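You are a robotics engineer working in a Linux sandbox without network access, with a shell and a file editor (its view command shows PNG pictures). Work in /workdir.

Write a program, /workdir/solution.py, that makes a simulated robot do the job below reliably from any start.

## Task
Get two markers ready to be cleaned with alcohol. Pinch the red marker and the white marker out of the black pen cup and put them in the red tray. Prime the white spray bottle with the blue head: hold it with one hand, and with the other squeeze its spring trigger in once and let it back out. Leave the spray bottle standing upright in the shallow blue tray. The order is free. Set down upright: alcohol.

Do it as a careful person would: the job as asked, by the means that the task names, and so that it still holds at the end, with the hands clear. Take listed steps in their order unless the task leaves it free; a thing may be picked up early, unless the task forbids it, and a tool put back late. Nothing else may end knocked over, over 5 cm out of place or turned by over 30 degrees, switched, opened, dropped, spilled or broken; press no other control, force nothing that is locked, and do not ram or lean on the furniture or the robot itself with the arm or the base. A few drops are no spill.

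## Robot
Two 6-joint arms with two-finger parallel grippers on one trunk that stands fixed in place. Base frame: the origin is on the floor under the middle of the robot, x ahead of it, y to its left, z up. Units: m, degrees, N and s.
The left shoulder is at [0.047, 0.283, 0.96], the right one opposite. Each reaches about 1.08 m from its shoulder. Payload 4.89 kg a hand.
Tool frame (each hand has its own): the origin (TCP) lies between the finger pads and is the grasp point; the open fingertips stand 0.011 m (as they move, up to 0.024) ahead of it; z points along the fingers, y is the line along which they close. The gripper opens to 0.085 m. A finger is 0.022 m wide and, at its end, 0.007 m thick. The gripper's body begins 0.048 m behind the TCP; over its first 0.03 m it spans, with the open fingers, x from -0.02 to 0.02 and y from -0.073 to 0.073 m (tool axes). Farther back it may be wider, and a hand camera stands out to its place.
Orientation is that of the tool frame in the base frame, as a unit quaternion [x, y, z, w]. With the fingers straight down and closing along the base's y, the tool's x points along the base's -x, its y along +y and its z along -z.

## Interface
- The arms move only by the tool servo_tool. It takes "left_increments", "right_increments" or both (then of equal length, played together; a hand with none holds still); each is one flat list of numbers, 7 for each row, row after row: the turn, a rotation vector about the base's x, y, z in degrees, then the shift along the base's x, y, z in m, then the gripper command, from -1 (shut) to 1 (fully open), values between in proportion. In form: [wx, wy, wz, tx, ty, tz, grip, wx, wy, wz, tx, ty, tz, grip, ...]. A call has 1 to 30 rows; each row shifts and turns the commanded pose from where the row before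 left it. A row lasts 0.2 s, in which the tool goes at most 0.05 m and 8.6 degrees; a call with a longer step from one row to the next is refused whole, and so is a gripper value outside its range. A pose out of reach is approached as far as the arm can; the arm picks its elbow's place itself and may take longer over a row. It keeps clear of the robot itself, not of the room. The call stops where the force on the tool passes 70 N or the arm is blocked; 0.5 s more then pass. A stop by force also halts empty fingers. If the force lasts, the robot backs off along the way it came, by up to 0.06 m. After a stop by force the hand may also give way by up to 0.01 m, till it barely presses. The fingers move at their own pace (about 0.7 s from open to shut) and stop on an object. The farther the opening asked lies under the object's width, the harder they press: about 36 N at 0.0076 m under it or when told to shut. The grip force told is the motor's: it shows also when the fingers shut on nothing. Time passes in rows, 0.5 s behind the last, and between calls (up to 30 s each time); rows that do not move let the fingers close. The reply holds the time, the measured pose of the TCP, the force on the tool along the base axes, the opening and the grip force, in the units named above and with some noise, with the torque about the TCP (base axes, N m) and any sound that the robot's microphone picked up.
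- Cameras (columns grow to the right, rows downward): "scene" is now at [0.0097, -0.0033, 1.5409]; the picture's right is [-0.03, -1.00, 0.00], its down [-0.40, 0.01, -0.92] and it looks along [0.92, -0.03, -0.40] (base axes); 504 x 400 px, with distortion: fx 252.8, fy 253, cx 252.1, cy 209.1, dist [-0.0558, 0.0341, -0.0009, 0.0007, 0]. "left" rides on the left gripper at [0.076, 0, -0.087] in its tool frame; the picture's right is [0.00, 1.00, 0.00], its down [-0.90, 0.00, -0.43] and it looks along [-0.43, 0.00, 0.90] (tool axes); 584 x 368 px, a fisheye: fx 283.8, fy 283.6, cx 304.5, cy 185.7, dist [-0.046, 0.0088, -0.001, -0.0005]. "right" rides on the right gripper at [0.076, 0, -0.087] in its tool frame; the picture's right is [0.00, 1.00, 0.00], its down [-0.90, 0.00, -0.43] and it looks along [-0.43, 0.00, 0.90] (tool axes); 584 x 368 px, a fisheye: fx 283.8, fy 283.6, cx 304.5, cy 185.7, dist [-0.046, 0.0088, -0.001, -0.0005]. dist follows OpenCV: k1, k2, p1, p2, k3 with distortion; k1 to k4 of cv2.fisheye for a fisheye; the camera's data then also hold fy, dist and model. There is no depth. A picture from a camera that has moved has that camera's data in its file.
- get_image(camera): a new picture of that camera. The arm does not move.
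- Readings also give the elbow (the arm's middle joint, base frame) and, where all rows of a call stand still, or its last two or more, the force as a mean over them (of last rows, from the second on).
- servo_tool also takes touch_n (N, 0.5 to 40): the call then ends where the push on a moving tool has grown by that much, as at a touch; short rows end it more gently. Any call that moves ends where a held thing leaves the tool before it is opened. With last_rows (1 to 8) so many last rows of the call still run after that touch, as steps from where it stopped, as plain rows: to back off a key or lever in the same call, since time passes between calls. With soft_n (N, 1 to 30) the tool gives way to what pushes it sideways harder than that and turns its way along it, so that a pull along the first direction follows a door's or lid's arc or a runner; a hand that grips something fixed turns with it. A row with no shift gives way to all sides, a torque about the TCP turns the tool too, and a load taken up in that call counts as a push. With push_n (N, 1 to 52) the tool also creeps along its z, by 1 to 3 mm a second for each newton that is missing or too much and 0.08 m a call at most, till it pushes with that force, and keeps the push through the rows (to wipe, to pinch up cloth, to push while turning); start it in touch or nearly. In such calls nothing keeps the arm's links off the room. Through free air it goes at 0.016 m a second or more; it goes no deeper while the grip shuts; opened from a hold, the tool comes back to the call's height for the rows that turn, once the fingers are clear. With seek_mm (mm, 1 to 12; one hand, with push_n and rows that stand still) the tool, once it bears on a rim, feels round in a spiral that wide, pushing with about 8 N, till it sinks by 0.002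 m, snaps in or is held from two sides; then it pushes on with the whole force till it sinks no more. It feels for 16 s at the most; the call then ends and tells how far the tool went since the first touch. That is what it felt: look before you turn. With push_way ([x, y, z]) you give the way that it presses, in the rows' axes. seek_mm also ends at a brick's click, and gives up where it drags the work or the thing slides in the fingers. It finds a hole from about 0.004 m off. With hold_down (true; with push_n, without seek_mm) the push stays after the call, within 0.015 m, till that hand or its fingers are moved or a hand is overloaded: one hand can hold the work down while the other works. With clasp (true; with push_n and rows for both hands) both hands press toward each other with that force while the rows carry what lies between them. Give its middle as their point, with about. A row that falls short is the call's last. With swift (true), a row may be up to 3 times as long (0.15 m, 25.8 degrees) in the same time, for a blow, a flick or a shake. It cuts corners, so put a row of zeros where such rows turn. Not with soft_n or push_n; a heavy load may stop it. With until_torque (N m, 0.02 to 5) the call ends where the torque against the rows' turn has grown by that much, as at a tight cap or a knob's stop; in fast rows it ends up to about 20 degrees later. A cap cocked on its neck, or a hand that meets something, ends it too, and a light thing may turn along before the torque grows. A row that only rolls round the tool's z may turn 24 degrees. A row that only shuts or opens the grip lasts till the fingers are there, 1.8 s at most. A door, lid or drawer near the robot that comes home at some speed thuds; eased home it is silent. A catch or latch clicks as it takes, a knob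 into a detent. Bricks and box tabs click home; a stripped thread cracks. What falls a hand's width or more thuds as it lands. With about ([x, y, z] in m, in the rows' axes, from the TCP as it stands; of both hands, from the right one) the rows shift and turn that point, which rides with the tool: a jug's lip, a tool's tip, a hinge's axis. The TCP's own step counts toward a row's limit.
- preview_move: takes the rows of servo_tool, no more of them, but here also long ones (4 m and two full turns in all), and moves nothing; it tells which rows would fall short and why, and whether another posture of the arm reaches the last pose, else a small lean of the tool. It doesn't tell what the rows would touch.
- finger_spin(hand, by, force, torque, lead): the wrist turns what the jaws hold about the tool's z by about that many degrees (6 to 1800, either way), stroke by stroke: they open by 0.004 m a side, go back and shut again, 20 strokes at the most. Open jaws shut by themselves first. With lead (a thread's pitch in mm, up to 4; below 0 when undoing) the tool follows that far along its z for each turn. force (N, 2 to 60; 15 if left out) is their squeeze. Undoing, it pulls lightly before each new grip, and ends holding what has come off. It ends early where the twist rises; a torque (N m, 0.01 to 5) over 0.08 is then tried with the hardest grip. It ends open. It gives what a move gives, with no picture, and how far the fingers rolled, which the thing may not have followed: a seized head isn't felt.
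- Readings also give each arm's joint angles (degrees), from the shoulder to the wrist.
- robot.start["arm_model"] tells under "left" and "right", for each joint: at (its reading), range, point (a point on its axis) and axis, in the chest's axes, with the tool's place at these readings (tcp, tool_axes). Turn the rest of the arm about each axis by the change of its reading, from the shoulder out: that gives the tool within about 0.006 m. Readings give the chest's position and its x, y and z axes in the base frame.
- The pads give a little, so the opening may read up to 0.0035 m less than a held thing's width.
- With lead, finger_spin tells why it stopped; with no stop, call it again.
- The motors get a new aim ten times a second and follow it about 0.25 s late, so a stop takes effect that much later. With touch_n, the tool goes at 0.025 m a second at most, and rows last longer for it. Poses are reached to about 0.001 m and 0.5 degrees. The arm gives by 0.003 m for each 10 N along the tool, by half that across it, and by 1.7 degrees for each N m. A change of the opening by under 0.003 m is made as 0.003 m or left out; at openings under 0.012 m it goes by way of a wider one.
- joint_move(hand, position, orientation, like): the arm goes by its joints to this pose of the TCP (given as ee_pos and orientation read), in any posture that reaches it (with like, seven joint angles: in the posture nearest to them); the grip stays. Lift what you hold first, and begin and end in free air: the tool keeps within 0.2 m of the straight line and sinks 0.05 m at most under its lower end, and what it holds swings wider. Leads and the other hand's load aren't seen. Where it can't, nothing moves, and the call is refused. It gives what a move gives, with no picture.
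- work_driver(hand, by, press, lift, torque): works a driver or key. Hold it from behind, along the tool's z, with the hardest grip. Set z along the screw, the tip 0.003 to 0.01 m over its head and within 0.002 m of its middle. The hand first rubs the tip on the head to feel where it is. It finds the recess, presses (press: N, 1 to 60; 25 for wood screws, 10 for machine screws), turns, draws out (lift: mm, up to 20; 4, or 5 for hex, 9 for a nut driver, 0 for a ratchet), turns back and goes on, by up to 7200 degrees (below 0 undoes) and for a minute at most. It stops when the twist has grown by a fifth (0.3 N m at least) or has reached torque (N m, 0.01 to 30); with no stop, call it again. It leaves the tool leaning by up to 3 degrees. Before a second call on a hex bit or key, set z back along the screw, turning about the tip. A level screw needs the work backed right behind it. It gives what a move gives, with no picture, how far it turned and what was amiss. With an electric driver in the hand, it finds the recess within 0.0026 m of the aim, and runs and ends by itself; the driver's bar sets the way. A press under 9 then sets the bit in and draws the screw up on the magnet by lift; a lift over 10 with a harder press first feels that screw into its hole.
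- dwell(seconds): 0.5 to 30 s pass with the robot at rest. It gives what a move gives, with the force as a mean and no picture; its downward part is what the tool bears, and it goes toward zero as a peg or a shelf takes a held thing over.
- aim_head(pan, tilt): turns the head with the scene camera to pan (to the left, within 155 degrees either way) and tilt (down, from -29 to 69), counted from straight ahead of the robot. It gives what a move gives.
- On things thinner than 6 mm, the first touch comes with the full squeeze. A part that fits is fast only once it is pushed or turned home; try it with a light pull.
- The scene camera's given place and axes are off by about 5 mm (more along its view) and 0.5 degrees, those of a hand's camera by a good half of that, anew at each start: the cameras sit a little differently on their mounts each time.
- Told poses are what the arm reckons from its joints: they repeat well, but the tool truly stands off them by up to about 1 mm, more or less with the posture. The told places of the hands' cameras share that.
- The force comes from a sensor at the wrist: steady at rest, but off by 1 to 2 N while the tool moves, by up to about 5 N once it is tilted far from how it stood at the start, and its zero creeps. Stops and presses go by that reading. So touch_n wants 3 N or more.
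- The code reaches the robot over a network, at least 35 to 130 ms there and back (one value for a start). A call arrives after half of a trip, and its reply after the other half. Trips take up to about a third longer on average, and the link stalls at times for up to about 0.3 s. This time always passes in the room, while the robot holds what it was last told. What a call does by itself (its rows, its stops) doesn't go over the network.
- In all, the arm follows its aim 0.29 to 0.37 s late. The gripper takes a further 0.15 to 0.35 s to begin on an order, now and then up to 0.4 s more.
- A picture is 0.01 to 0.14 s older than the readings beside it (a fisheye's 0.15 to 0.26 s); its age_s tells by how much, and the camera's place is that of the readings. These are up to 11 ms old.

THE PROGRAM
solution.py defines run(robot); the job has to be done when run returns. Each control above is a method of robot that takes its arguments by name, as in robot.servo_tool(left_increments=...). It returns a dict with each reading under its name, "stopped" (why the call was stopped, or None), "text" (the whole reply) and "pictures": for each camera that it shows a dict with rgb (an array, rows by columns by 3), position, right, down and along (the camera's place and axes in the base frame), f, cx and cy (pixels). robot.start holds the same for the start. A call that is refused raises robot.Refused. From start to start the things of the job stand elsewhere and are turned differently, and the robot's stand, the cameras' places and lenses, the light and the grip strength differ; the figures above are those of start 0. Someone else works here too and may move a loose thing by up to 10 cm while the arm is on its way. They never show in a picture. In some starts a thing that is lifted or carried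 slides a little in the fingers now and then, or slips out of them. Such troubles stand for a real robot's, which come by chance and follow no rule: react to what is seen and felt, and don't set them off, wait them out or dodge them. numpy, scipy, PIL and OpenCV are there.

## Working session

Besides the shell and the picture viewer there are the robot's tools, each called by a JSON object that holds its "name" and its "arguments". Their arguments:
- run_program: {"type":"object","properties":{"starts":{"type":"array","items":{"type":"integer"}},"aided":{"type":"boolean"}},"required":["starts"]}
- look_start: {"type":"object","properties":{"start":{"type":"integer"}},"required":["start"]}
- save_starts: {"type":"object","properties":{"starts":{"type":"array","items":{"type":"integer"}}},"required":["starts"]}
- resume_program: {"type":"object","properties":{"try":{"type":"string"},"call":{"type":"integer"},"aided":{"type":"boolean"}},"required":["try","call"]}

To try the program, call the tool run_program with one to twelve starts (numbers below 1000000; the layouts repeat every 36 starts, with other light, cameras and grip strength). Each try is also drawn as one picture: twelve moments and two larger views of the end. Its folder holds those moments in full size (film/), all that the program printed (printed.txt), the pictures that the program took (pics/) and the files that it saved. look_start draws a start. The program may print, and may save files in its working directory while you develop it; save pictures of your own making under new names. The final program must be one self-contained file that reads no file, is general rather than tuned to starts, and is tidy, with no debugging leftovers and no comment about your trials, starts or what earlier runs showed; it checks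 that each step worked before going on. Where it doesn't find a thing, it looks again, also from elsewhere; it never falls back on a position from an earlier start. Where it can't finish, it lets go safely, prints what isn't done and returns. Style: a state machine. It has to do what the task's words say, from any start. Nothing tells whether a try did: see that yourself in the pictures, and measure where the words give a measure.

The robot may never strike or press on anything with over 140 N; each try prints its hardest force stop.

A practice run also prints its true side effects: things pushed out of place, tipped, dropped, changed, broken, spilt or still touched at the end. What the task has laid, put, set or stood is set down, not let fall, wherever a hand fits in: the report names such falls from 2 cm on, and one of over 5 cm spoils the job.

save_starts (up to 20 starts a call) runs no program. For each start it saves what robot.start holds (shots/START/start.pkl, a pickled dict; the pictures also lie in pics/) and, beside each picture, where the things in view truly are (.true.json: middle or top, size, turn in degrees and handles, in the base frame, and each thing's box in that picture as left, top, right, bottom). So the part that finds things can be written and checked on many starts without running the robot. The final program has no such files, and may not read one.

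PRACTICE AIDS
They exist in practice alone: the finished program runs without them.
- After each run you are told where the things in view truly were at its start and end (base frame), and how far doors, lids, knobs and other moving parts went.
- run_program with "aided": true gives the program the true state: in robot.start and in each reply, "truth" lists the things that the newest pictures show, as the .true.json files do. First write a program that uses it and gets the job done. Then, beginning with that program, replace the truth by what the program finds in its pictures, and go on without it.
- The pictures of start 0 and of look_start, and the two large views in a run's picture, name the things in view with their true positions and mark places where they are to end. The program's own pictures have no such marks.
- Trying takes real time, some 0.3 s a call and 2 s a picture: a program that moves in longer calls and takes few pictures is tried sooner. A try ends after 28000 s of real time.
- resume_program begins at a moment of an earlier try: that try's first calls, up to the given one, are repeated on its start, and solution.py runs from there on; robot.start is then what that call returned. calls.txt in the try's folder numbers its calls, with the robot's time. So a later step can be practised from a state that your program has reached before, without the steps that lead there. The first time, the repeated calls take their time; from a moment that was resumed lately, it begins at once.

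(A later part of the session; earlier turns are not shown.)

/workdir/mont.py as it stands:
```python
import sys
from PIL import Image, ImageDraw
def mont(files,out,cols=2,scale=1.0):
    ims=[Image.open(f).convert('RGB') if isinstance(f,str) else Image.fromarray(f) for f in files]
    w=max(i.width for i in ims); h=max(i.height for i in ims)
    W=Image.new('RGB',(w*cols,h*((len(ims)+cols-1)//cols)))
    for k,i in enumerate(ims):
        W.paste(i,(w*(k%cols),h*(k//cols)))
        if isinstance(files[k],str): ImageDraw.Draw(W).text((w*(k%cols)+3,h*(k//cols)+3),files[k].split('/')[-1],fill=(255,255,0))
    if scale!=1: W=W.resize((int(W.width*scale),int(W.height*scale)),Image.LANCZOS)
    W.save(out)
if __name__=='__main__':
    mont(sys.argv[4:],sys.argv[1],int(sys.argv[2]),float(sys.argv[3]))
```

```bash
cd /workdir; cat src/c_world.py src/e_drive.py
```

```text
# ---------------------------------------------------------------- clearance and routes

FAR = 0.06
ROUGH, SLIGHT = 0.035, 0.005
SAG = 0.025  # A load may slide down in the fingers, so it is carried that much higher over other things.
FIGURES = Shape([Prism(BLUE_HALF, TRAY_CORNER, 0, FIGURE_HEIGHT)])
JOINT_WEIGHTS = np.array([2, 2, 2, 1, 1, 0.5])
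SWERVES = list(itertools.product((0, 0.08, 0.18, -0.1), (0, -0.12, 0.12)))
RISES = (0, 0.025, 0.045, 0.08, 0.13, 0.19)


class World:
    """What is known of the arms, the desk and the things on it."""

    def __init__(self):
        self.arms = [Arm("left"), Arm("right")]
        self.desk = Desk(Desk.POINTS[..., 0] > 0.45, np.zeros(Desk.POINTS.shape[:2], bool))
        self.trunk = Thing("trunk", TRUNK, standing(np.array([-0.03, 0, 0])))
        self.bottle = Thing("spray bottle", BOTTLE)
        self.cup = Thing("pen cup", CUP)
        self.red_tray = Thing("red tray", tray_shape("red", RED_HALF, 0.035))
        self.blue_tray = Thing("blue tray", tray_shape("teal", BLUE_HALF, 0.025))
        self.markers = [Thing("white marker", marker_shape("white")), Thing("red marker", marker_shape("scarlet"))]
        self.vessels = [self.red_tray, self.cup, self.blue_tray]
        self.fixtures = [self.bottle, *self.vessels]
        self.figures = []
        self.random, self.unrest = np.random.default_rng(0), 0.0

    def other(self, arm):
        return self.arms[arm is self.arms[0]]

    def floor(self, points):
        """The points, moved down to the floor of a tray or the cup, or else to the desk."""
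        raised = False
        for vessel in self.vessels:
            raised = raised | vessel.surrounds(points)
        return triple(points[..., 0], points[..., 1], DESK + TRAY_FLOOR * raised)

    def things(self, without=()):
        """The things whose places are known. Till the blue tray is measured, its figures count as one block."""
        tray = self.blue_tray
        things = [*self.fixtures, *self.markers]
        if tray.measured:
            things += self.figures
        elif tray not in without:
            things.append(Thing("figures", FIGURES, tray.pose, tray.doubt))
        return [thing for thing in things if thing.pose is not None and thing not in without]

    def measured(self, without):
        return [thing for thing in self.things([without]) if thing.measured]

    def vessel_of(self, thing):
        """The tray or cup in which a thing rests, or else the thing itself."""
        if thing in self.vessels:
            return thing
        return next((vessel for vessel in self.vessels if vessel.surrounds(thing.place)), thing)

    def contents(self, vessel):
        held = [arm.held for arm in self.arms]
        return [thing for thing in self.things([vessel, *held]) if self.vessel_of(thing) is vessel]

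    def mistrust(self, thing):
        """Takes a thing to be only roughly where it was, and with it the vessel that holds it and all in there."""
        vessel = self.vessel_of(thing)
        for other in [vessel, *self.contents(vessel)]:
            other.doubt = ROUGH

    def put(self, thing, pose, doubt):
        """Gives a thing the pose in which it is seen. Markers that are roughly in it go along."""
        for other in self.contents(thing):
            if other in self.markers and other.doubt == ROUGH:
                other.pose = shifted(other.pose, pose[:3, 3] - thing.place)
        thing.pose, thing.doubt = pose, doubt

    def whim(self, count):
        """Chance costs. They grow with the setbacks, so that a plan which has failed is not made again."""
        return self.unrest * self.random.random(count)

    def clearance(self, arm, joints, width=None, load=None, without=(), partner=None, sag=0.0):
        """The least gap, up to FAR, round the arm for each row of joint angles; -inf for a row out of reach.

        Unless partner tells where the other arm is, it counts as parked if its hand is empty.
        """
        joints = np.atleast_2d(joints)
        gaps = np.full(len(joints), -np.inf)
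        valid = ~np.isnan(joints[:, 0])
        if not valid.any():
            return gaps
        centres, radii, links = arm.body(joints[valid], arm.width if width is None else width, load)
        gap = np.minimum(FAR, self.desk.distance(centres, wary=radii > 0.015) - radii - 0.01 * (radii > 0.045))
        hand, inner = slice(links + PAD_BALLS, None), slice(INNER_BALLS)
        own = np.linalg.norm(centres[:, hand, None] - centres[:, None, inner], axis=-1)
        gap[:, 0] = np.minimum(gap[:, 0], np.min(own - radii[hand, None] - radii[inner], axis=(1, 2)))
        if load is not None and sag:
            centres = np.concatenate([centres, centres[:, -len(load):] - sag * UP], axis=1)
            radii, gap = np.append(radii, load[:, 3]), np.hstack([gap, gap[:, -len(load):]])
        other = self.other(arm)
        partner = partner or other.cloud(None if other.held else REST[other.flipped])
        for obstacle in self.things([*without, arm.held]) + [self.trunk, partner]:
            low, high = obstacle.bounds()
            reach = (radii + FAR)[:, None]
            near = np.all((centres > low - reach) & (centres < high + reach), axis=-1)
            if near.any():
                gap[near] = np.minimum(gap[near], obstacle.distance(centres[near]) - radii[near.nonzero()[1]])
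        gaps[valid] = gap.min(axis=1)
        return gaps

    def sweep(self, arm, flipped, start, goal, **how):
        """The gaps along a straight move of the tool; -inf if the arm cannot follow it."""
        joints = arm.inverse(line(start, goal), flipped)
        if not np.all(np.abs(np.diff(joints, axis=0)) < 25):
            return np.array([-np.inf])
        return self.clearance(arm, joints, **how)

    def route(self, arm, goal, level=False, scatter=False):
        """Legs (rows of joint angles) that lead the arm to the goal in its present posture, or None.

        The legs run straight in the joints; level legs run straight in the room, so that a load stays upright.
        A load is carried low and away from the desk's edge, as far as that can be done. The stops between the legs
        lie above and beside the two ends or, with scatter, anywhere near them.
        """
        if np.isnan(goal[0]):
            return None
        start, flipped, margin = arm.joints, arm.flipped, 0.02 if arm.held else 0.03
        how = dict(load=arm.load, partner=self.other(arm).cloud(), sag=SAG)
        ends = [arm.forward(start), arm.forward(goal)]
        end_gaps = self.clearance(arm, [start, goal], **how)
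        if end_gaps[1] < -0.002:
            return None
        stops = [[start], [goal]]
        for pose, other, found in zip(ends, ends[::-1], stops):
            back, onward = (unit((place - pose[:3, 3]) * [1, 1, 0]) for place in (arm.mount, other[:3, 3]))
            steps = [reach * back + side * np.cross(UP, back) for reach, side in SWERVES]
            steps += [0.06 * onward, 0.11 * onward]
            poses = shifted(pose, np.array([rise * UP + step for rise in RISES for step in steps][1:]))
            if scatter:
                poses = arm.forward(self.random.normal(found[0], 20, (150, 6)))
            joints = arm.inverse(poses, flipped)
            found.extend(joints[self.clearance(arm, joints, **how) > margin])
        chains = [[start, a, b, b, goal] for a, b in itertools.product(*stops)]
        if not level:
            chains += [[start, a, REST[flipped], b, goal] for a, b in itertools.product(stops[0][::5], stops[1][::5])]
        steps = np.linalg.norm(np.diff(chains, axis=1) * JOINT_WEIGHTS, axis=2)
        places = arm.forward(np.array(chains)[:, 1:-1])[..., :3, 3]
        risk = places[..., 2] + np.maximum(self.desk.read(self.desk.beyond, places) + 0.15, 0)
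        costs = steps.sum(axis=1) + 5 * np.count_nonzero(steps, axis=1) + bool(arm.held) * risk @ [1000, 500, 500]
        legs, least_room = {}, min(joint_room(start).min(), 0) - 2

        def leg(a, b):
            key = (a.tobytes(), b.tobytes())
            if key not in legs:
                if level:
                    joints = np.vstack([a, arm.inverse(line(arm.forward(a), arm.forward(b), 0.02), flipped)[1:]])
                else:
                    joints = np.linspace(a, b, int(np.abs((b - a) * JOINT_WEIGHTS).max() / 3) + 2)
                legs[key] = None
                if np.all(np.abs(np.diff(joints, axis=0)) < 25) and joint_room(joints).min() > least_room:
                    poses = arm.forward(joints)
                    needed = margin
                    for pose, gap in zip(ends, end_gaps):
                        distance, angle = apart(pose[None], poses)
                        away = np.maximum(distance + angle / 500 - 0.03, 0)
                        needed = np.minimum(needed, gap - 0.003 + 0.05 * away)
                    if all(np.all(self.clearance(arm, joints[part], **how) >= needed[part])
                           for part in (slice(2, None, 5), slice(None))):
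                        legs[key] = joints
            return legs[key]

        for number in np.argsort(costs):
            pairs = [(a, b) for a, b in itertools.pairwise(chains[number]) if a is not b]
            if len(legs) > 500:
                break
            if all(leg(a, b) is not None for a, b in pairs[:1] + pairs[:0:-1]):
                return [leg(a, b) for a, b in pairs]
        return None


# ---------------------------------------------------------------- moving

ROW_SHIFT, ROW_TURN, ROWS_A_CALL = 0.035, 7.0, 30
TOUCH, BUMP = 4.0, 8.0


class Driver:
    """Moves the arms and the head, keeps the readings up to date, and raises a Setback where a move fails."""

    def __init__(self, robot, world):
        self.robot, self.world, self.heard = robot, world, ""
        self.note(robot.start)
        for arm in world.arms:
            arm.asked_width = arm.width

    def note(self, reply):
        self.heard = str(reply.get("heard", ""))
        for arm in self.world.arms:
            arm.update(reply)

    def call(self, control, **arguments):
        """Returns why the call was stopped, if it was."""
        try:
            reply = control(**arguments)
        except self.robot.Refused as refusal:
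            raise Setback(f"a call was refused: {refusal}") from None
        self.note(reply)
        if "held thing left" in reply["text"]:
            self.note(self.robot.dwell(seconds=1.5))  # The fingers may still catch it by a narrower part.
        for arm in self.world.arms:
            thing = arm.held
            if thing and arm.width < 0.3 * arm.held_width:
                arm.held = None
                thing.pose, thing.doubt = shifted(thing.pose, (DESK - thing.lowest) * UP), ROUGH
                raise Setback(f"the {thing.name} slipped out of the {arm.name} hand")
            if thing and arm.width < arm.held_width - 0.008:
                arm.held_width = arm.width
                raise Setback(f"the {thing.name} has slid far in the {arm.name} hand")
        return reply["stopped"]

    def servo(self, arm, poses, **options):
        poses = np.concatenate([arm.pose[None], poses])
        rows = np.column_stack([turn_between(poses[:-1], poses[1:]), np.diff(poses[:, :3, 3], axis=0),
                                np.full(len(poses) - 1, np.clip(2 * arm.asked_width / OPEN - 1, -1, 1))])
        return self.call(self.robot.servo_tool, **{f"{arm.name}_increments": rows.ravel().tolist()}, **options)

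    def glide(self, arm, poses, speed=1.0, joints=None):
        """Goes through the poses, easing in and out."""
        distance, angle = apart(poses[:-1], poses[1:])
        if joints is not None:
            angle = np.maximum(angle, np.abs(np.diff(joints, axis=0)).max(axis=1))
        marks = np.append(0, np.cumsum(np.maximum(distance / ROW_SHIFT, angle / ROW_TURN) + 1e-6)) / speed
        count = int(marks[-1]) + 4
        pace = np.clip(np.minimum(np.arange(count), np.arange(count)[::-1]) + 1, 0, 3)
        stops = np.minimum(marks[-1] * np.cumsum(np.append(pace, 0)) / pace.sum(), marks[-1])
        axes = Slerp(marks, Rotation.from_matrix(poses[:, :3, :3]))(stops).as_matrix()
        origins = np.column_stack([np.interp(stops, marks, values) for values in poses[:, :3, 3].T])
        rows = frame(origins, axes[:, :, 0], axes[:, :, 2])
        for part in np.array_split(rows, -(-len(rows) // ROWS_A_CALL)):
            stopped = self.servo(arm, part)
            distance, angle = apart(arm.pose, part[-1])
            if stopped or distance > 0.008 or angle > 4:
                raise Setback(f"the {arm.name} arm did not arrive: {stopped or 'it fell short'}")

    def straight(self, arm, pose, speed=0.4):
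        self.glide(arm, np.array([arm.pose, pose]), speed)

    def follow(self, arm, legs):
        if legs is None:
            raise Setback(f"there is no clear way for the {arm.name} arm")
        for joints in legs:
            if np.abs(joints[-1] - joints[0]).max() > 0.05:
                self.glide(arm, arm.forward(joints), 0.65 if arm.held else 1.0, joints)

    def travel(self, arm, joints):
        """Goes to these joint angles round what is in the way, flipping the wrist on the way if they ask for it."""
        flipped = bool(joints[4] < 0)
        if np.isnan(joints[0]):
            raise Setback(f"a pose is out of the {arm.name} arm's reach")
        if flipped != arm.flipped:
            self.travel(arm, GATE[arm.flipped])
            gate = arm.forward(GATE[flipped])
            self.call(self.robot.joint_move, hand=arm.name, position=gate[:3, 3].tolist(),
                      orientation=Rotation.from_matrix(gate[:3, :3]).as_quat().tolist(),
                      like=np.insert(GATE[flipped], 2, 0).tolist())
            if flipped != arm.flipped:
                raise Setback(f"the {arm.name} wrist did not flip")
        if not (legs := self.world.route(arm, joints)):
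            self.back_out(arm)
        self.follow(arm, legs or self.world.route(arm, joints) or self.world.route(arm, joints, scatter=True))

    def feel(self, arm, pose, force=BUMP, step=0.005):
        """Goes slowly and straight to the pose; tells whether the hand or its load touched something on the way."""
        poses = line(arm.pose, pose, max(step, apart(arm.pose, pose)[0] / (ROWS_A_CALL - 3)))
        return self.servo(arm, np.concatenate([poses[1:], poses[-1:]]), touch_n=force) is not None

    def back_out(self, arm):
        """Draws a hand that is close to something back or up, whichever leads into the clear."""
        if self.world.clearance(arm, arm.joints, load=arm.load)[0] < 0.035:
            goals = [shifted(arm.pose, 0.06 * UP)] + [backed(arm.pose, GRIP_RUN)] * (not arm.held)
            gaps = [self.world.sweep(arm, arm.flipped, arm.pose, goal, load=arm.load) for goal in goals]
            self.feel(arm, goals[np.argmax([gap.mean() + gap.min() for gap in gaps])])

    def park(self, arm):
        if np.abs(arm.joints - REST[arm.flipped]).max() > 3:
            self.travel(arm, REST[arm.flipped])

    def set_width(self, arm, width):
        """Moves the fingers and waits till they are there."""
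        if abs(width - arm.asked_width) > 0.002:
            arm.asked_width = width
            self.servo(arm, np.array([arm.pose] * 7))

    def grasp(self, arm, thing, width, hold):
        """Shuts the fingers on a thing of this width, or opens them again if they do not find it."""
        before = arm.asked_width
        self.set_width(arm, 0.0)
        found = arm.width
        if not width - 0.005 < found < width + 0.004:
            self.set_width(arm, before)
            self.world.mistrust(thing)
            raise Setback(f"the fingers shut at {found:.3f} m, which is not the {thing.name}")
        arm.held, arm.hold, arm.held_width = thing, hold, found
        arm.slide_way = unit(-arm.pose[2, :3] * [1, 0, 1])

    def release(self, arm, width):
        if arm.held:
            arm.held.doubt, arm.held = SLIGHT, None
        self.set_width(arm, width)

    def let_go(self, arm):
        """Lowers whatever the fingers pinch till it is borne, and opens them a little."""
        self.feel(arm, shifted(arm.pose, (DESK - arm.pose[2, 3]) * UP), TOUCH)
        self.release(arm, min(arm.width + 0.02, OPEN))

    def aim_head(self, pan):
        self.call(self.robot.aim_head, pan=float(pan), tilt=35.0)
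```

```bash
cd /workdir; sed -n 148,205p runs/035_start119/calls.txt | cut -c1-60 | paste - - - | column -t; P=runs/035_start119/pics; python3 mont.py m.png 3 0.9 $P/153_scene.png $P/171_left.png $P/182_right.png $P/183_left.png $P/194_right.png $P/195_left.png $P/201_right.png $P/205_right.png $P/206_left.png $P/210_scene.png
```

```text
bash: column: command not found
```

View /workdir/m.png

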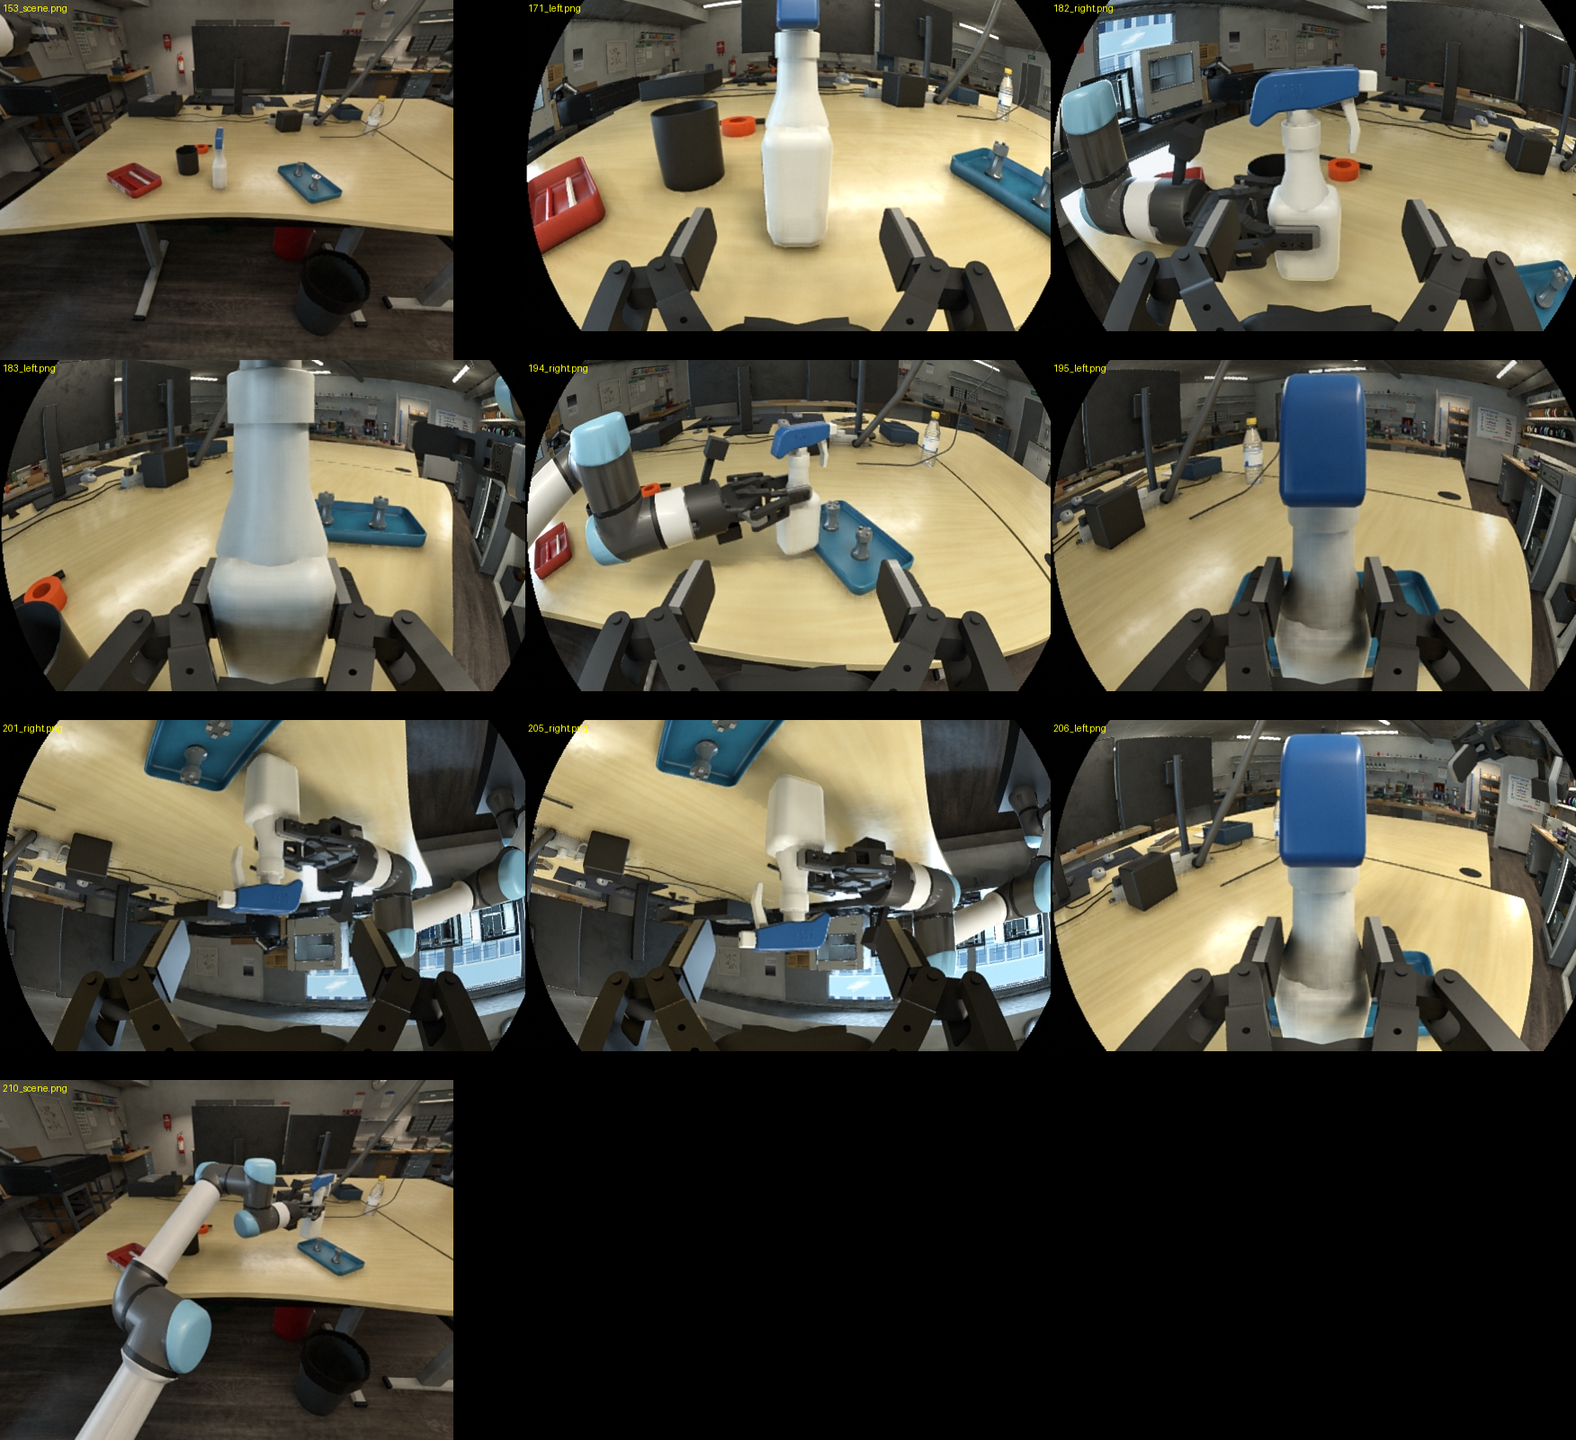

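```bash
cd /workdir; sed -n 168,205p runs/035_start119/calls.txt | cut -c1-40 | paste - - - ; cat src/d_plan.py
```

```text
168 515.1 s get_image	169 523.7 s servo_tool	170 528.0 s servo_tool
171 529.2 s aim_head	172 529.3 s get_image	173 534.3 s servo_tool
174 534.5 s get_image	175 534.6 s get_image	176 543.9 s servo_tool
177 548.8 s servo_tool	178 550.9 s servo_tool	179 553.3 s servo_tool
180 555.0 s servo_tool	181 557.7 s servo_tool	182 561.1 s servo_tool
183 566.2 s servo_tool	184 567.3 s aim_head	185 567.5 s get_image
186 573.0 s servo_tool	187 573.1 s get_image	188 578.1 s servo_tool
189 580.0 s joint_move	190 586.0 s servo_tool	191 586.1 s get_image
192 591.1 s servo_tool	193 593.7 s servo_tool	194 593.8 s get_image
195 601.8 s servo_tool	196 606.1 s servo_tool	197 606.3 s get_image
198 611.3 s servo_tool	199 611.5 s get_image	200 615.7 s servo_tool
201 619.8 s servo_tool	202 620.0 s get_image	203 631.6 s servo_tool
204 633.5 s joint_move	205 638.5 s servo_tool	
# ---------------------------------------------------------------- plans for looking

def shortfall(gap, wanted):
    """0 for a gap as wide as wanted, 1 for none."""
    return np.clip(1 - gap / wanted, 0, None)


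def plan_view(world, arms, target, distance, elevation, subjects=(), sights=(), legs=None):
    """The arm and the joint angles from which a hand camera best sees the target, from another side than before.

    With legs, on which the other arm brings its load there, the view keeps clear of them and is from that hand's side.
    """
    heading, slope, span, off = combinations(np.arange(0, 360, 15.0), [15, 25, 35, 45, 55, 65],
                                             distance * np.array([1, 1.25, 1.6, 2.1]), [-10, 4, -22])
    sight = way(heading, slope)
    cost = np.abs(slope - elevation) / 30 + 2 * np.log(span / distance) + np.abs(off + 10) / 20 + world.whim(len(off))
    for earlier in sights:
        cost += 6 * shortfall(np.degrees(np.arccos(np.clip(sight @ earlier, -1, 1))), 45)
    rays = target - np.linspace(0.1, 1, 14)[:, None, None] * span[:, None] * sight
    for thing in world.things(subjects):
        if thing.bounds()[1][2] > target[2]:
            cost += 4 * shortfall(np.maximum(thing.distance(rays).min(axis=0), 0), 0.035)
    partner = None
    if legs:
        holder, path = world.other(arms[0]), np.vstack(legs)
        partner = holder.cloud(np.vstack([path[::3], path[-1]]), load=holder.load)
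        gaps = holder.cloud(path[-1]).distance(rays[3:].reshape(-1, 3)).reshape(-1, len(span)).min(axis=0)
        cost += 6 * shortfall(np.maximum(gaps, 0), 0.05)
        cost += 5 * shortfall(np.abs(sight @ holder.forward(path[-1])[:3, 1]), 0.8)
    options = []
    for arm, flipped, camera_up in itertools.product(arms, (False, True), (False, True)):
        poses = aimed(rays[-1], heading, slope - (CAMERA_TILT + off) * (1 if camera_up else -1), camera_up)
        joints = arm.inverse(shifted(poses, -poses[:, :3, :3] @ CAMERA_AT), flipped)
        start = arm.joints if flipped == arm.flipped else REST[flipped]
        travel = np.linalg.norm(np.nan_to_num(joints - start), axis=1)
        total = cost + strain(joints) + 1.5 * (flipped != arm.flipped) + travel / 200
        best = np.argsort(total)[:min(150, np.isfinite(total).sum())]
        clear = world.clearance(arm, joints[best], OPEN, partner=partner) > 0.045
        options += [(total[i], arm, joints[i]) for i in best[clear]]
    if not options:
        raise Setback("no hand camera gets a view")
    return min(options, key=lambda option: option[0])[1:]


# ---------------------------------------------------------------- plans for the markers

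PINCH_OPEN, PINCH_RELEASE, PINCH_RUN = 0.040, 0.023, 0.07
LAY_HOVER = 0.055

Pinch = namedtuple("Pinch", "cost arm flipped pose lift")
Lay = namedtuple("Lay", "cost pose")


def lowest_pad(poses, *widths):
    """The height of the fingertips' lowest point in these tool poses, at any of these openings."""
    pads = np.vstack([hand_balls(width)[:PAD_BALLS] for width in widths])
    return np.min(placed(poses, pads[:, :3])[..., 2] - pads[:, 3], axis=1)


def plan_lay(world, arm, flipped, marker, hold, site):
    """The best tool pose in which the marker, held like this, lies flat in the red tray or on a site of its size."""
    end, skew, across, bank = combinations([0, 180], np.arange(-36, 37, 12.0), np.arange(-0.033, 0.034, 0.0055),
                                           np.arange(-30, 31, 15.0))
    axis = way(end + skew)
    middle = across[:, None] * way(skew + 90)
    inside = -np.maximum(*(rim_distance(middle + sign * MARKER_HALF * axis, RED_HALF, TRAY_CORNER) for sign in (-1, 1)))
    inside -= TRAY_WALL + MARKER_RADIUS
    facing = hold[:3, :3].T @ [0, 0, -1.0]
    upward = np.cos(np.radians(bank))[:, None] * UP + np.sin(np.radians(bank))[:, None] * np.cross(axis, UP)
    poses = site @ frame(middle, upward, axis) @ standing(np.zeros(3), -heading_of(facing)) @ np.linalg.inv(hold)
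    load = load_balls(marker.shape, hold)
    marker_low = placed(poses, load[:, :3])[..., 2].min(axis=1) - MARKER_RADIUS
    drop = np.maximum(marker_low - lowest_pad(poses, 2 * MARKER_RADIUS) + 0.001, 0)
    poses = shifted(poses, (world.floor(site[:3, 3])[2] + drop - marker_low)[:, None] * UP)
    joints = arm.inverse(poses, flipped)
    cost = strain(joints) + strain(arm.inverse(shifted(poses, LAY_HOVER * UP), flipped))
    cost += 2 * shortfall(inside, 0.012) + 40 * drop + np.abs(bank) / 40 + np.abs(skew) / 40 + world.whim(len(end))
    if not any(world.red_tray.surrounds(other.place) for other in world.things([marker]) if other in world.markers):
        cost += 4 * shortfall(np.abs(across), 0.016)
    cost += 5 * (drop > 0.017)
    cost[(inside < 0.002) | (drop > 0.04)] = np.inf
    keep = np.argsort(cost)[:min(200, np.isfinite(cost).sum())]
    raised = arm.inverse(shifted(poses[keep], 0.006 * UP), flipped)
    gap = world.clearance(arm, raised, PINCH_RELEASE, load, without=[marker])
    cost = np.where(gap > 0.002, cost[keep] + 3 * shortfall(gap, 0.008), np.inf)
    if not np.isfinite(cost).any():
        return None
    return Lay(cost.min(), poses[keep][cost.argmin()])


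def plan_pinch(world, marker):
    """The best way to pinch a marker where it stands or lies so that the same hand can lay it in the red tray."""
    heading, pitch, along, depth, side = combinations(np.arange(0, 360, 7.5), [30, 45, 60, 75, 89],
                                                      [0.040, 0.054, 0, -0.040], [0.010, 0.004], [1, -1])
    z, axis = way(heading, pitch), marker.pose[:3, 2]
    y = np.cross(z, axis)
    origin = marker.place + along[:, None] * axis - (fingertip(2 * MARKER_RADIUS) - depth)[:, None] * z
    poses = frame(origin, np.cross(unit(y) * side[:, None], z), z)
    rise = np.maximum(world.floor(origin)[:, 2] + 0.0015 - lowest_pad(poses, 2 * MARKER_RADIUS, PINCH_OPEN), 0)
    poses = shifted(poses, rise[:, None] * UP)
    cost = (0.010 - depth + rise) * 150 + np.abs(along) * 10 + np.abs(unit(y)[:, 2]) + world.whim(len(y))
    keep = (np.linalg.norm(y, axis=1) > 0.6) & (world.cup.distance(origin + 0.015 * z) > 0.008) & (rise < depth - 0.001)
    lift = 0.05 * UP
    if world.cup.surrounds(marker.place):
        keep &= origin[:, 2] > DESK + CUP_HEIGHT + 0.02
        lift = (DESK + CUP_HEIGHT + SAG + 0.022 - marker.lowest) * UP
    poses, cost, options = poses[keep], cost[keep], []
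    for arm, flipped in itertools.product(world.arms, (False, True)):
        joints = arm.inverse(poses, flipped)
        total = cost + strain(joints) + strain(arm.inverse(shifted(poses, lift), flipped)) + 0.3 * flipped
        total += np.linalg.norm(world.red_tray.place - arm.mount)
        joints[~np.isfinite(total)] = np.nan
        gap = world.clearance(arm, joints, 2 * MARKER_RADIUS, without=[marker])
        joints[gap < 0.001] = np.nan
        gap = np.minimum(gap, world.clearance(arm, joints, PINCH_OPEN, without=[marker]))
        total += 3 * shortfall(gap, 0.007)
        options += [Pinch(total[i], arm, flipped, poses[i], lift) for i in np.flatnonzero(gap > 0.001)]
    best, lays = None, {}
    for option in sorted(options, key=lambda option: option.cost):
        if best and option.cost > best.cost - 0.3 or len(lays) > 120:
            break
        _, arm, flipped, pose, _ = option
        hold = np.linalg.inv(pose) @ marker.pose
        key = (arm.name, flipped, *np.rint(hold[:3, 2] * 12), *np.rint(hold[:3, 3] * 200))
        if key not in lays:
            lays[key] = plan_lay(world, arm, flipped, marker, hold, world.red_tray.pose)
        if not lays[key] or best and option.cost + lays[key].cost > best.cost:
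            continue
        way_in = world.sweep(arm, flipped, backed(pose, PINCH_RUN), pose, width=PINCH_OPEN, without=[marker])
        way_out = world.sweep(arm, flipped, pose, shifted(pose, lift), width=2 * MARKER_RADIUS, without=[marker])
        if min(*way_in, *way_out) > 0.001:
            best = option._replace(cost=option.cost + lays[key].cost)
    return best


# ---------------------------------------------------------------- plans for the bottle

FOOT, BODY, SHOULDER, BELOW_TRIGGER, NECK = 0.014, 0.075, 0.119, 0.130, 0.137
FACES = (0, 180, 90, -90)
GRIP_RUN, GRIP_LIFT, NARROW = 0.09, 0.04, 0.043
KNUCKLE_DEPTH, KNUCKLE_HALF = 0.031, 0.0195
TRAY_HOVER = 0.065
TRIGGER_MIDDLE, TRIGGER_HEIGHT, TRIGGER_RUN, HAND_GAP = 0.015, 0.147, 0.10, 0.015
REGRIP_COST = 3.0
LEVEL_ROLL = 100.0  # A hand rolled farther points back at the robot and cannot carry a load level from there.


class Grip:
    """A way to hold the bottle by its body, shoulder or neck. Face 0 is from behind, 180 from the nozzle's side.

    Some cannot stand the bottle; they serve to fetch one that lies too far off.
    """

    def __init__(self, arm, height, face, short, flipped, pitch, camera_up=None):
        self.arm, self.flipped, self.fetches = arm, flipped, camera_up is not None
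        if height == BODY:
            room = KNUCKLE_DEPTH * np.cos(np.radians(pitch)) - KNUCKLE_HALF * np.sin(np.radians(abs(pitch)))
            short = max(short, BODY_HALF[face % 180 != 0] - room)
        camera_up = camera_up if self.fetches else flipped
        self.pose = self.first_pose = aimed(height * UP - short * way(face), face, pitch, camera_up)
        self.width = {SHOULDER: 0.042, NECK: 2 * NECK_RADIUS}.get(height, 2 * BODY_HALF[face % 180 == 0])
        self.frees_trigger = height == BODY and face % 180 == 0 and flipped and pitch <= 10 and self.leaves_room()
        self.opening = next((width for width in (OPEN, NARROW) if width > self.width and self.fits(width)), None)
        self.cost = {FOOT: 1.0, BODY: 0.0, SHOULDER: 2.0, NECK: 1.0}[height]
        self.cost += 0.3 * (face % 180 != 0) + 0.1 * (face == 180) + 0.6 * (not flipped) + abs(pitch) / 100
        self.cost += 50 * max(short - 0.008, 0) + 2.5 * (self.opening == NARROW) + REGRIP_COST * self.fetches

    def fits(self, opening):
        """Whether the hand comes in this far open and shuts without meeting the trigger or the head."""
        bottle, top = (Thing("", Shape(prisms), np.eye(4)) for prisms in (BOTTLE.prisms, BOTTLE.prisms[2:]))
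        stages = [(backed(self.pose, back), opening) for back in (0, 0.02, 0.04)]
        for pose, width in stages + [(self.pose, (opening + self.width) / 2), (self.pose, self.width)]:
            hand = hand_balls(width)
            centres = placed(pose, hand[:, :3])
            if min(np.min((bottle.distance(centres) - hand[:, 3])[PAD_BALLS:]) + 0.003,
                   np.min(top.distance(centres) - hand[:, 3])) < 0.003:
                return False
        return True

    def leaves_room(self):
        """Whether the other hand fits in at the trigger."""
        own, other = hand_balls(self.width), hand_balls(OPEN)
        gaps = Cloud(placed(self.pose, own[:, :3]), own[:, 3]).distance(placed(trigger_pose(90, 0), other[:, :3]))
        return np.min(gaps - other[:, 3]) > HAND_GAP + 0.002

    def slid(self):
        """This grip as the bottle now sits in the fingers."""
        grip = copy.copy(self)
        grip.pose = np.linalg.inv(self.arm.hold)
        distance, angle = apart(grip.pose, self.first_pose)
        grip.frees_trigger = self.frees_trigger and distance < 0.012 and angle < 10 and grip.leaves_room()
        return grip


def usable_grips(world, *tables):
    rows = [row for table in tables for row in itertools.product(*table)]
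    return [grip for *kind, style in rows for arm in world.arms if (grip := Grip(arm, *kind, *style)).opening]


def standing_grips(world):
    body = [BODY], FACES, (0.008, 0.018), [(True, 0), (True, 10), (True, 18), (False, 28), (False, 38)]
    neck = ([NECK], range(0, 360, 15), [0.006, 0.012],
            [(True, 0), (True, 12), (True, 24), (False, 14), (False, 24), (False, 32)])
    shoulder = [SHOULDER], range(75, 286, 15), [0.011], [(True, 0), (True, 8), (False, 16)]
    return usable_grips(world, body, neck, shoulder)


def fetching_grips(world):
    both = (False, True)
    body = [BODY], FACES, [0.008], itertools.product([False], np.linspace(-52.5, 52.5, 15), both)
    foot = [FOOT], FACES, [0.010], itertools.product(both, np.linspace(-72, -30, 7), both)
    neck = [NECK], range(0, 360, 10), [0.006], itertools.product([False], (-30, -15, 0), both)
    return usable_grips(world, body, foot, neck)


def grip_cost(world, grip, feet, lift=GRIP_LIFT, margin=0.004, rough=False):
    """What it costs to take or leave the bottle with this grip at each of these poses; inf where it cannot be done."""
    arm, poses = grip.arm, feet @ grip.pose
    stages = [poses, backed(poses, GRIP_RUN), shifted(poses, lift * UP)]
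    joints = [arm.inverse(stage, grip.flipped) for stage in stages]
    carries = (np.abs(joints[0][:, 5]) < LEVEL_ROLL) | (feet[:, 2, 2] < 0.9)
    cost = np.where(carries, sum(strain(rows) for rows in joints) / 2, np.inf)
    if rough:
        return cost
    joints.append(arm.inverse(shifted(poses, (stages[1] - poses)[..., :3, 3] / 2), grip.flipped))
    gap = np.full(len(poses), FAR)
    for rows in joints:
        rows[~np.isfinite(cost) | (gap < margin)] = np.nan
        gap = np.minimum(gap, world.clearance(arm, rows, grip.opening, without=[world.bottle]))
    return np.where(gap > margin, cost + 2 * shortfall(gap, 0.015), np.inf)


def tray_spots(world):
    """For each yaw, the pose in the blue tray that leaves the bottle the widest gap to figures and walls."""
    tray = world.blue_tray
    xs, ys = combinations(np.arange(-0.09, 0.091, 0.001), np.arange(-0.044, 0.045, 0.002))
    middles, poses, gaps = triple(xs, ys, TRAY_FLOOR), [], []
    figures = [tray.local(figure.place) for figure in world.figures]
    for yaw in np.arange(0, 180, 7.5):
        turn = standing(np.zeros(3), yaw)
        outline = placed(turn, ring(BODY_HALF, BODY_CORNER, 0))[::2]
        gap = -rim_distance(middles[:, None] + outline, BLUE_HALF, TRAY_CORNER).max(axis=1) - TRAY_WALL - 0.001
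        walls = gap
        for figure in figures:
            seen_from_bottle = (figure - middles) @ turn[:3, :3]
            gap = np.minimum(gap, rim_distance(seen_from_bottle, BODY_HALF, BODY_CORNER) - FIGURE_RADIUS)
        best = np.argmax(gap + 0.02 * walls)
        poses += [tray.pose @ standing(middles[best], yaw + half) for half in (0, 180)]
        gaps += [gap[best]] * 2
    return np.array(poses), np.array(gaps)


def plan_stand(world, grip, spots):
    """The cost and the bottle's pose for the best place in the blue tray that this grip reaches."""
    poses, gaps = spots
    usable = gaps > 0.002
    if not usable.any():
        return np.inf, None
    cost = grip_cost(world, grip, poses[usable], TRAY_HOVER, 0.002) + 14 * shortfall(gaps[usable], 0.008)
    return cost.min(), poses[usable][cost.argmin()]


def free_feet(world, held, step, radius=0.055):
    """Poses on bare desk, well away from its edge and from other things, and how crowded they are."""
    points = Desk.POINTS[::step, ::step].reshape(-1, 3)
    room = np.minimum(world.desk.read(world.desk.room, points), -world.desk.read(world.desk.beyond, points) - 0.02)
    for thing in world.things([held]):
        gap = thing.distance(points + (thing.middle[2] - DESK) * UP)
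        if thing.shape.prisms[0].wall:
            gap = rim_distance(thing.local(points), *thing.shape.prisms[0][:2]) - thing.doubt
        room = np.minimum(room, gap)
    keep = (room > radius) & (np.linalg.norm(points[:, :2], axis=1) < 1.1)
    index, yaw = combinations(np.flatnonzero(keep), np.arange(0, 360, 15.0))
    return standing(points[index], yaw), shortfall(room[index], radius + 0.065) + world.whim(len(index)) / 2


def trigger_pose(side, pitch):
    """Where, in the bottle's frame, the fingers span the trigger and the back of the collar."""
    return aimed(triple(TRIGGER_MIDDLE, 0, TRIGGER_HEIGHT) - 0.004 * way(side, pitch), side, pitch, camera_up=True)


def plan_priming(world, grip):
    """Yields, best first, a pose for the bottle low over the desk, and the other hand's pose in the bottle's frame."""
    holder, presser = grip.arm, world.other(grip.arm)
    feet, crowding = free_feet(world, world.bottle, 3)
    options = []
    for lift, side, pitch in itertools.product((GRIP_LIFT, 0.07, 0.11), (90, -90), (0, 10)):
        raised, reach = shifted(feet, lift * UP), trigger_pose(side, pitch)
        joints = [holder.inverse(raised @ np.linalg.inv(holder.hold), True), presser.inverse(raised @ reach, True),
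                  presser.inverse(raised @ backed(reach, TRIGGER_RUN), True)]
        cost = sum(strain(rows) for rows in joints) + crowding + 20 * lift + pitch / 30
        cost += 2 * apart(world.bottle.pose[None], feet)[0]
        options += [(cost[i], raised[i], reach, [rows[i] for rows in joints])
                    for i in np.flatnonzero(np.isfinite(cost))]
    options.sort(key=lambda option: option[0])
    load = holder.load
    for _, foot, reach, (held, pressing, waiting) in options[:2500]:
        partner = holder.cloud(held, grip.width)
        if world.clearance(holder, held, grip.width, load, [world.bottle])[0] > 0.018:
            if world.clearance(presser, [pressing, waiting], OPEN, None, [world.bottle], partner).min() > HAND_GAP:
                yield foot, reach


def plan_regrip(world, grip, next_costs):
    """Yields, best first, poses on the desk where the bottle can be left with this grip and taken with a better one."""
    if grip.fetches:
        rest = max(BOTTLE_LYING, key=lambda pose: pose[2, :3] @ world.bottle.pose[2, :3])
        middles, crowding = free_feet(world, world.bottle, 4, BOTTLE_HALF + 0.01)
        feet = middles @ shifted(rest, -BOTTLE_HALF * way(0))
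        next_costs = {taker: taker.cost for taker in next_costs
                      if not taker.flipped and (rest @ taker.pose)[2, 2] < -0.7}
    else:
        feet, crowding = free_feet(world, world.bottle, 4)
    ends = [thing.pose for thing in (world.bottle, world.blue_tray) if thing.pose is not None]
    distance = sum(apart(end[None], feet)[0] for end in ends)
    change = np.abs(grip.arm.inverse(feet @ grip.pose, grip.flipped) - grip.arm.joints).max(axis=1)
    cost = 2 * crowding + 2 * distance + (change / 90) ** 2 + grip_cost(world, grip, feet, rough=True)
    feet, cost = feet[np.isfinite(cost)], cost[np.isfinite(cost)]
    takers = sorted((taker for taker in next_costs if np.isfinite(next_costs[taker])), key=next_costs.get)[:16]
    if not takers or not len(feet):
        return
    totals = cost + [next_costs[taker] + 2 * grip_cost(world, taker, feet, 0.05, rough=True) for taker in takers]
    leaving = {}
    for flat in np.argsort(totals, axis=None)[:2000]:
        taker, spot = np.unravel_index(flat, totals.shape)
        if not np.isfinite(totals[taker, spot]):
            return
        foot = feet[spot:spot + 1]
        if spot not in leaving:
            leaving[spot] = np.isfinite(grip_cost(world, grip, foot, margin=0.012)[0])
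        if leaving[spot] and np.isfinite(grip_cost(world, takers[taker], foot, 0.05, margin=0.018)[0]):
            leaving[spot] = False
            yield foot[0]


def plan_lay_aside(world, arm):
    """Yields ways for the arm to lay the marker that it holds on bare desk nearby."""
    sites, crowding = free_feet(world, arm.held, 4, MARKER_HALF + 0.03)
    for site in sites[np.argsort(crowding + 3 * apart(arm.held.pose[None], sites)[0])[:400:7]]:
        if lay := plan_lay(world, arm, arm.flipped, arm.held, arm.hold, site):
            yield lay
```

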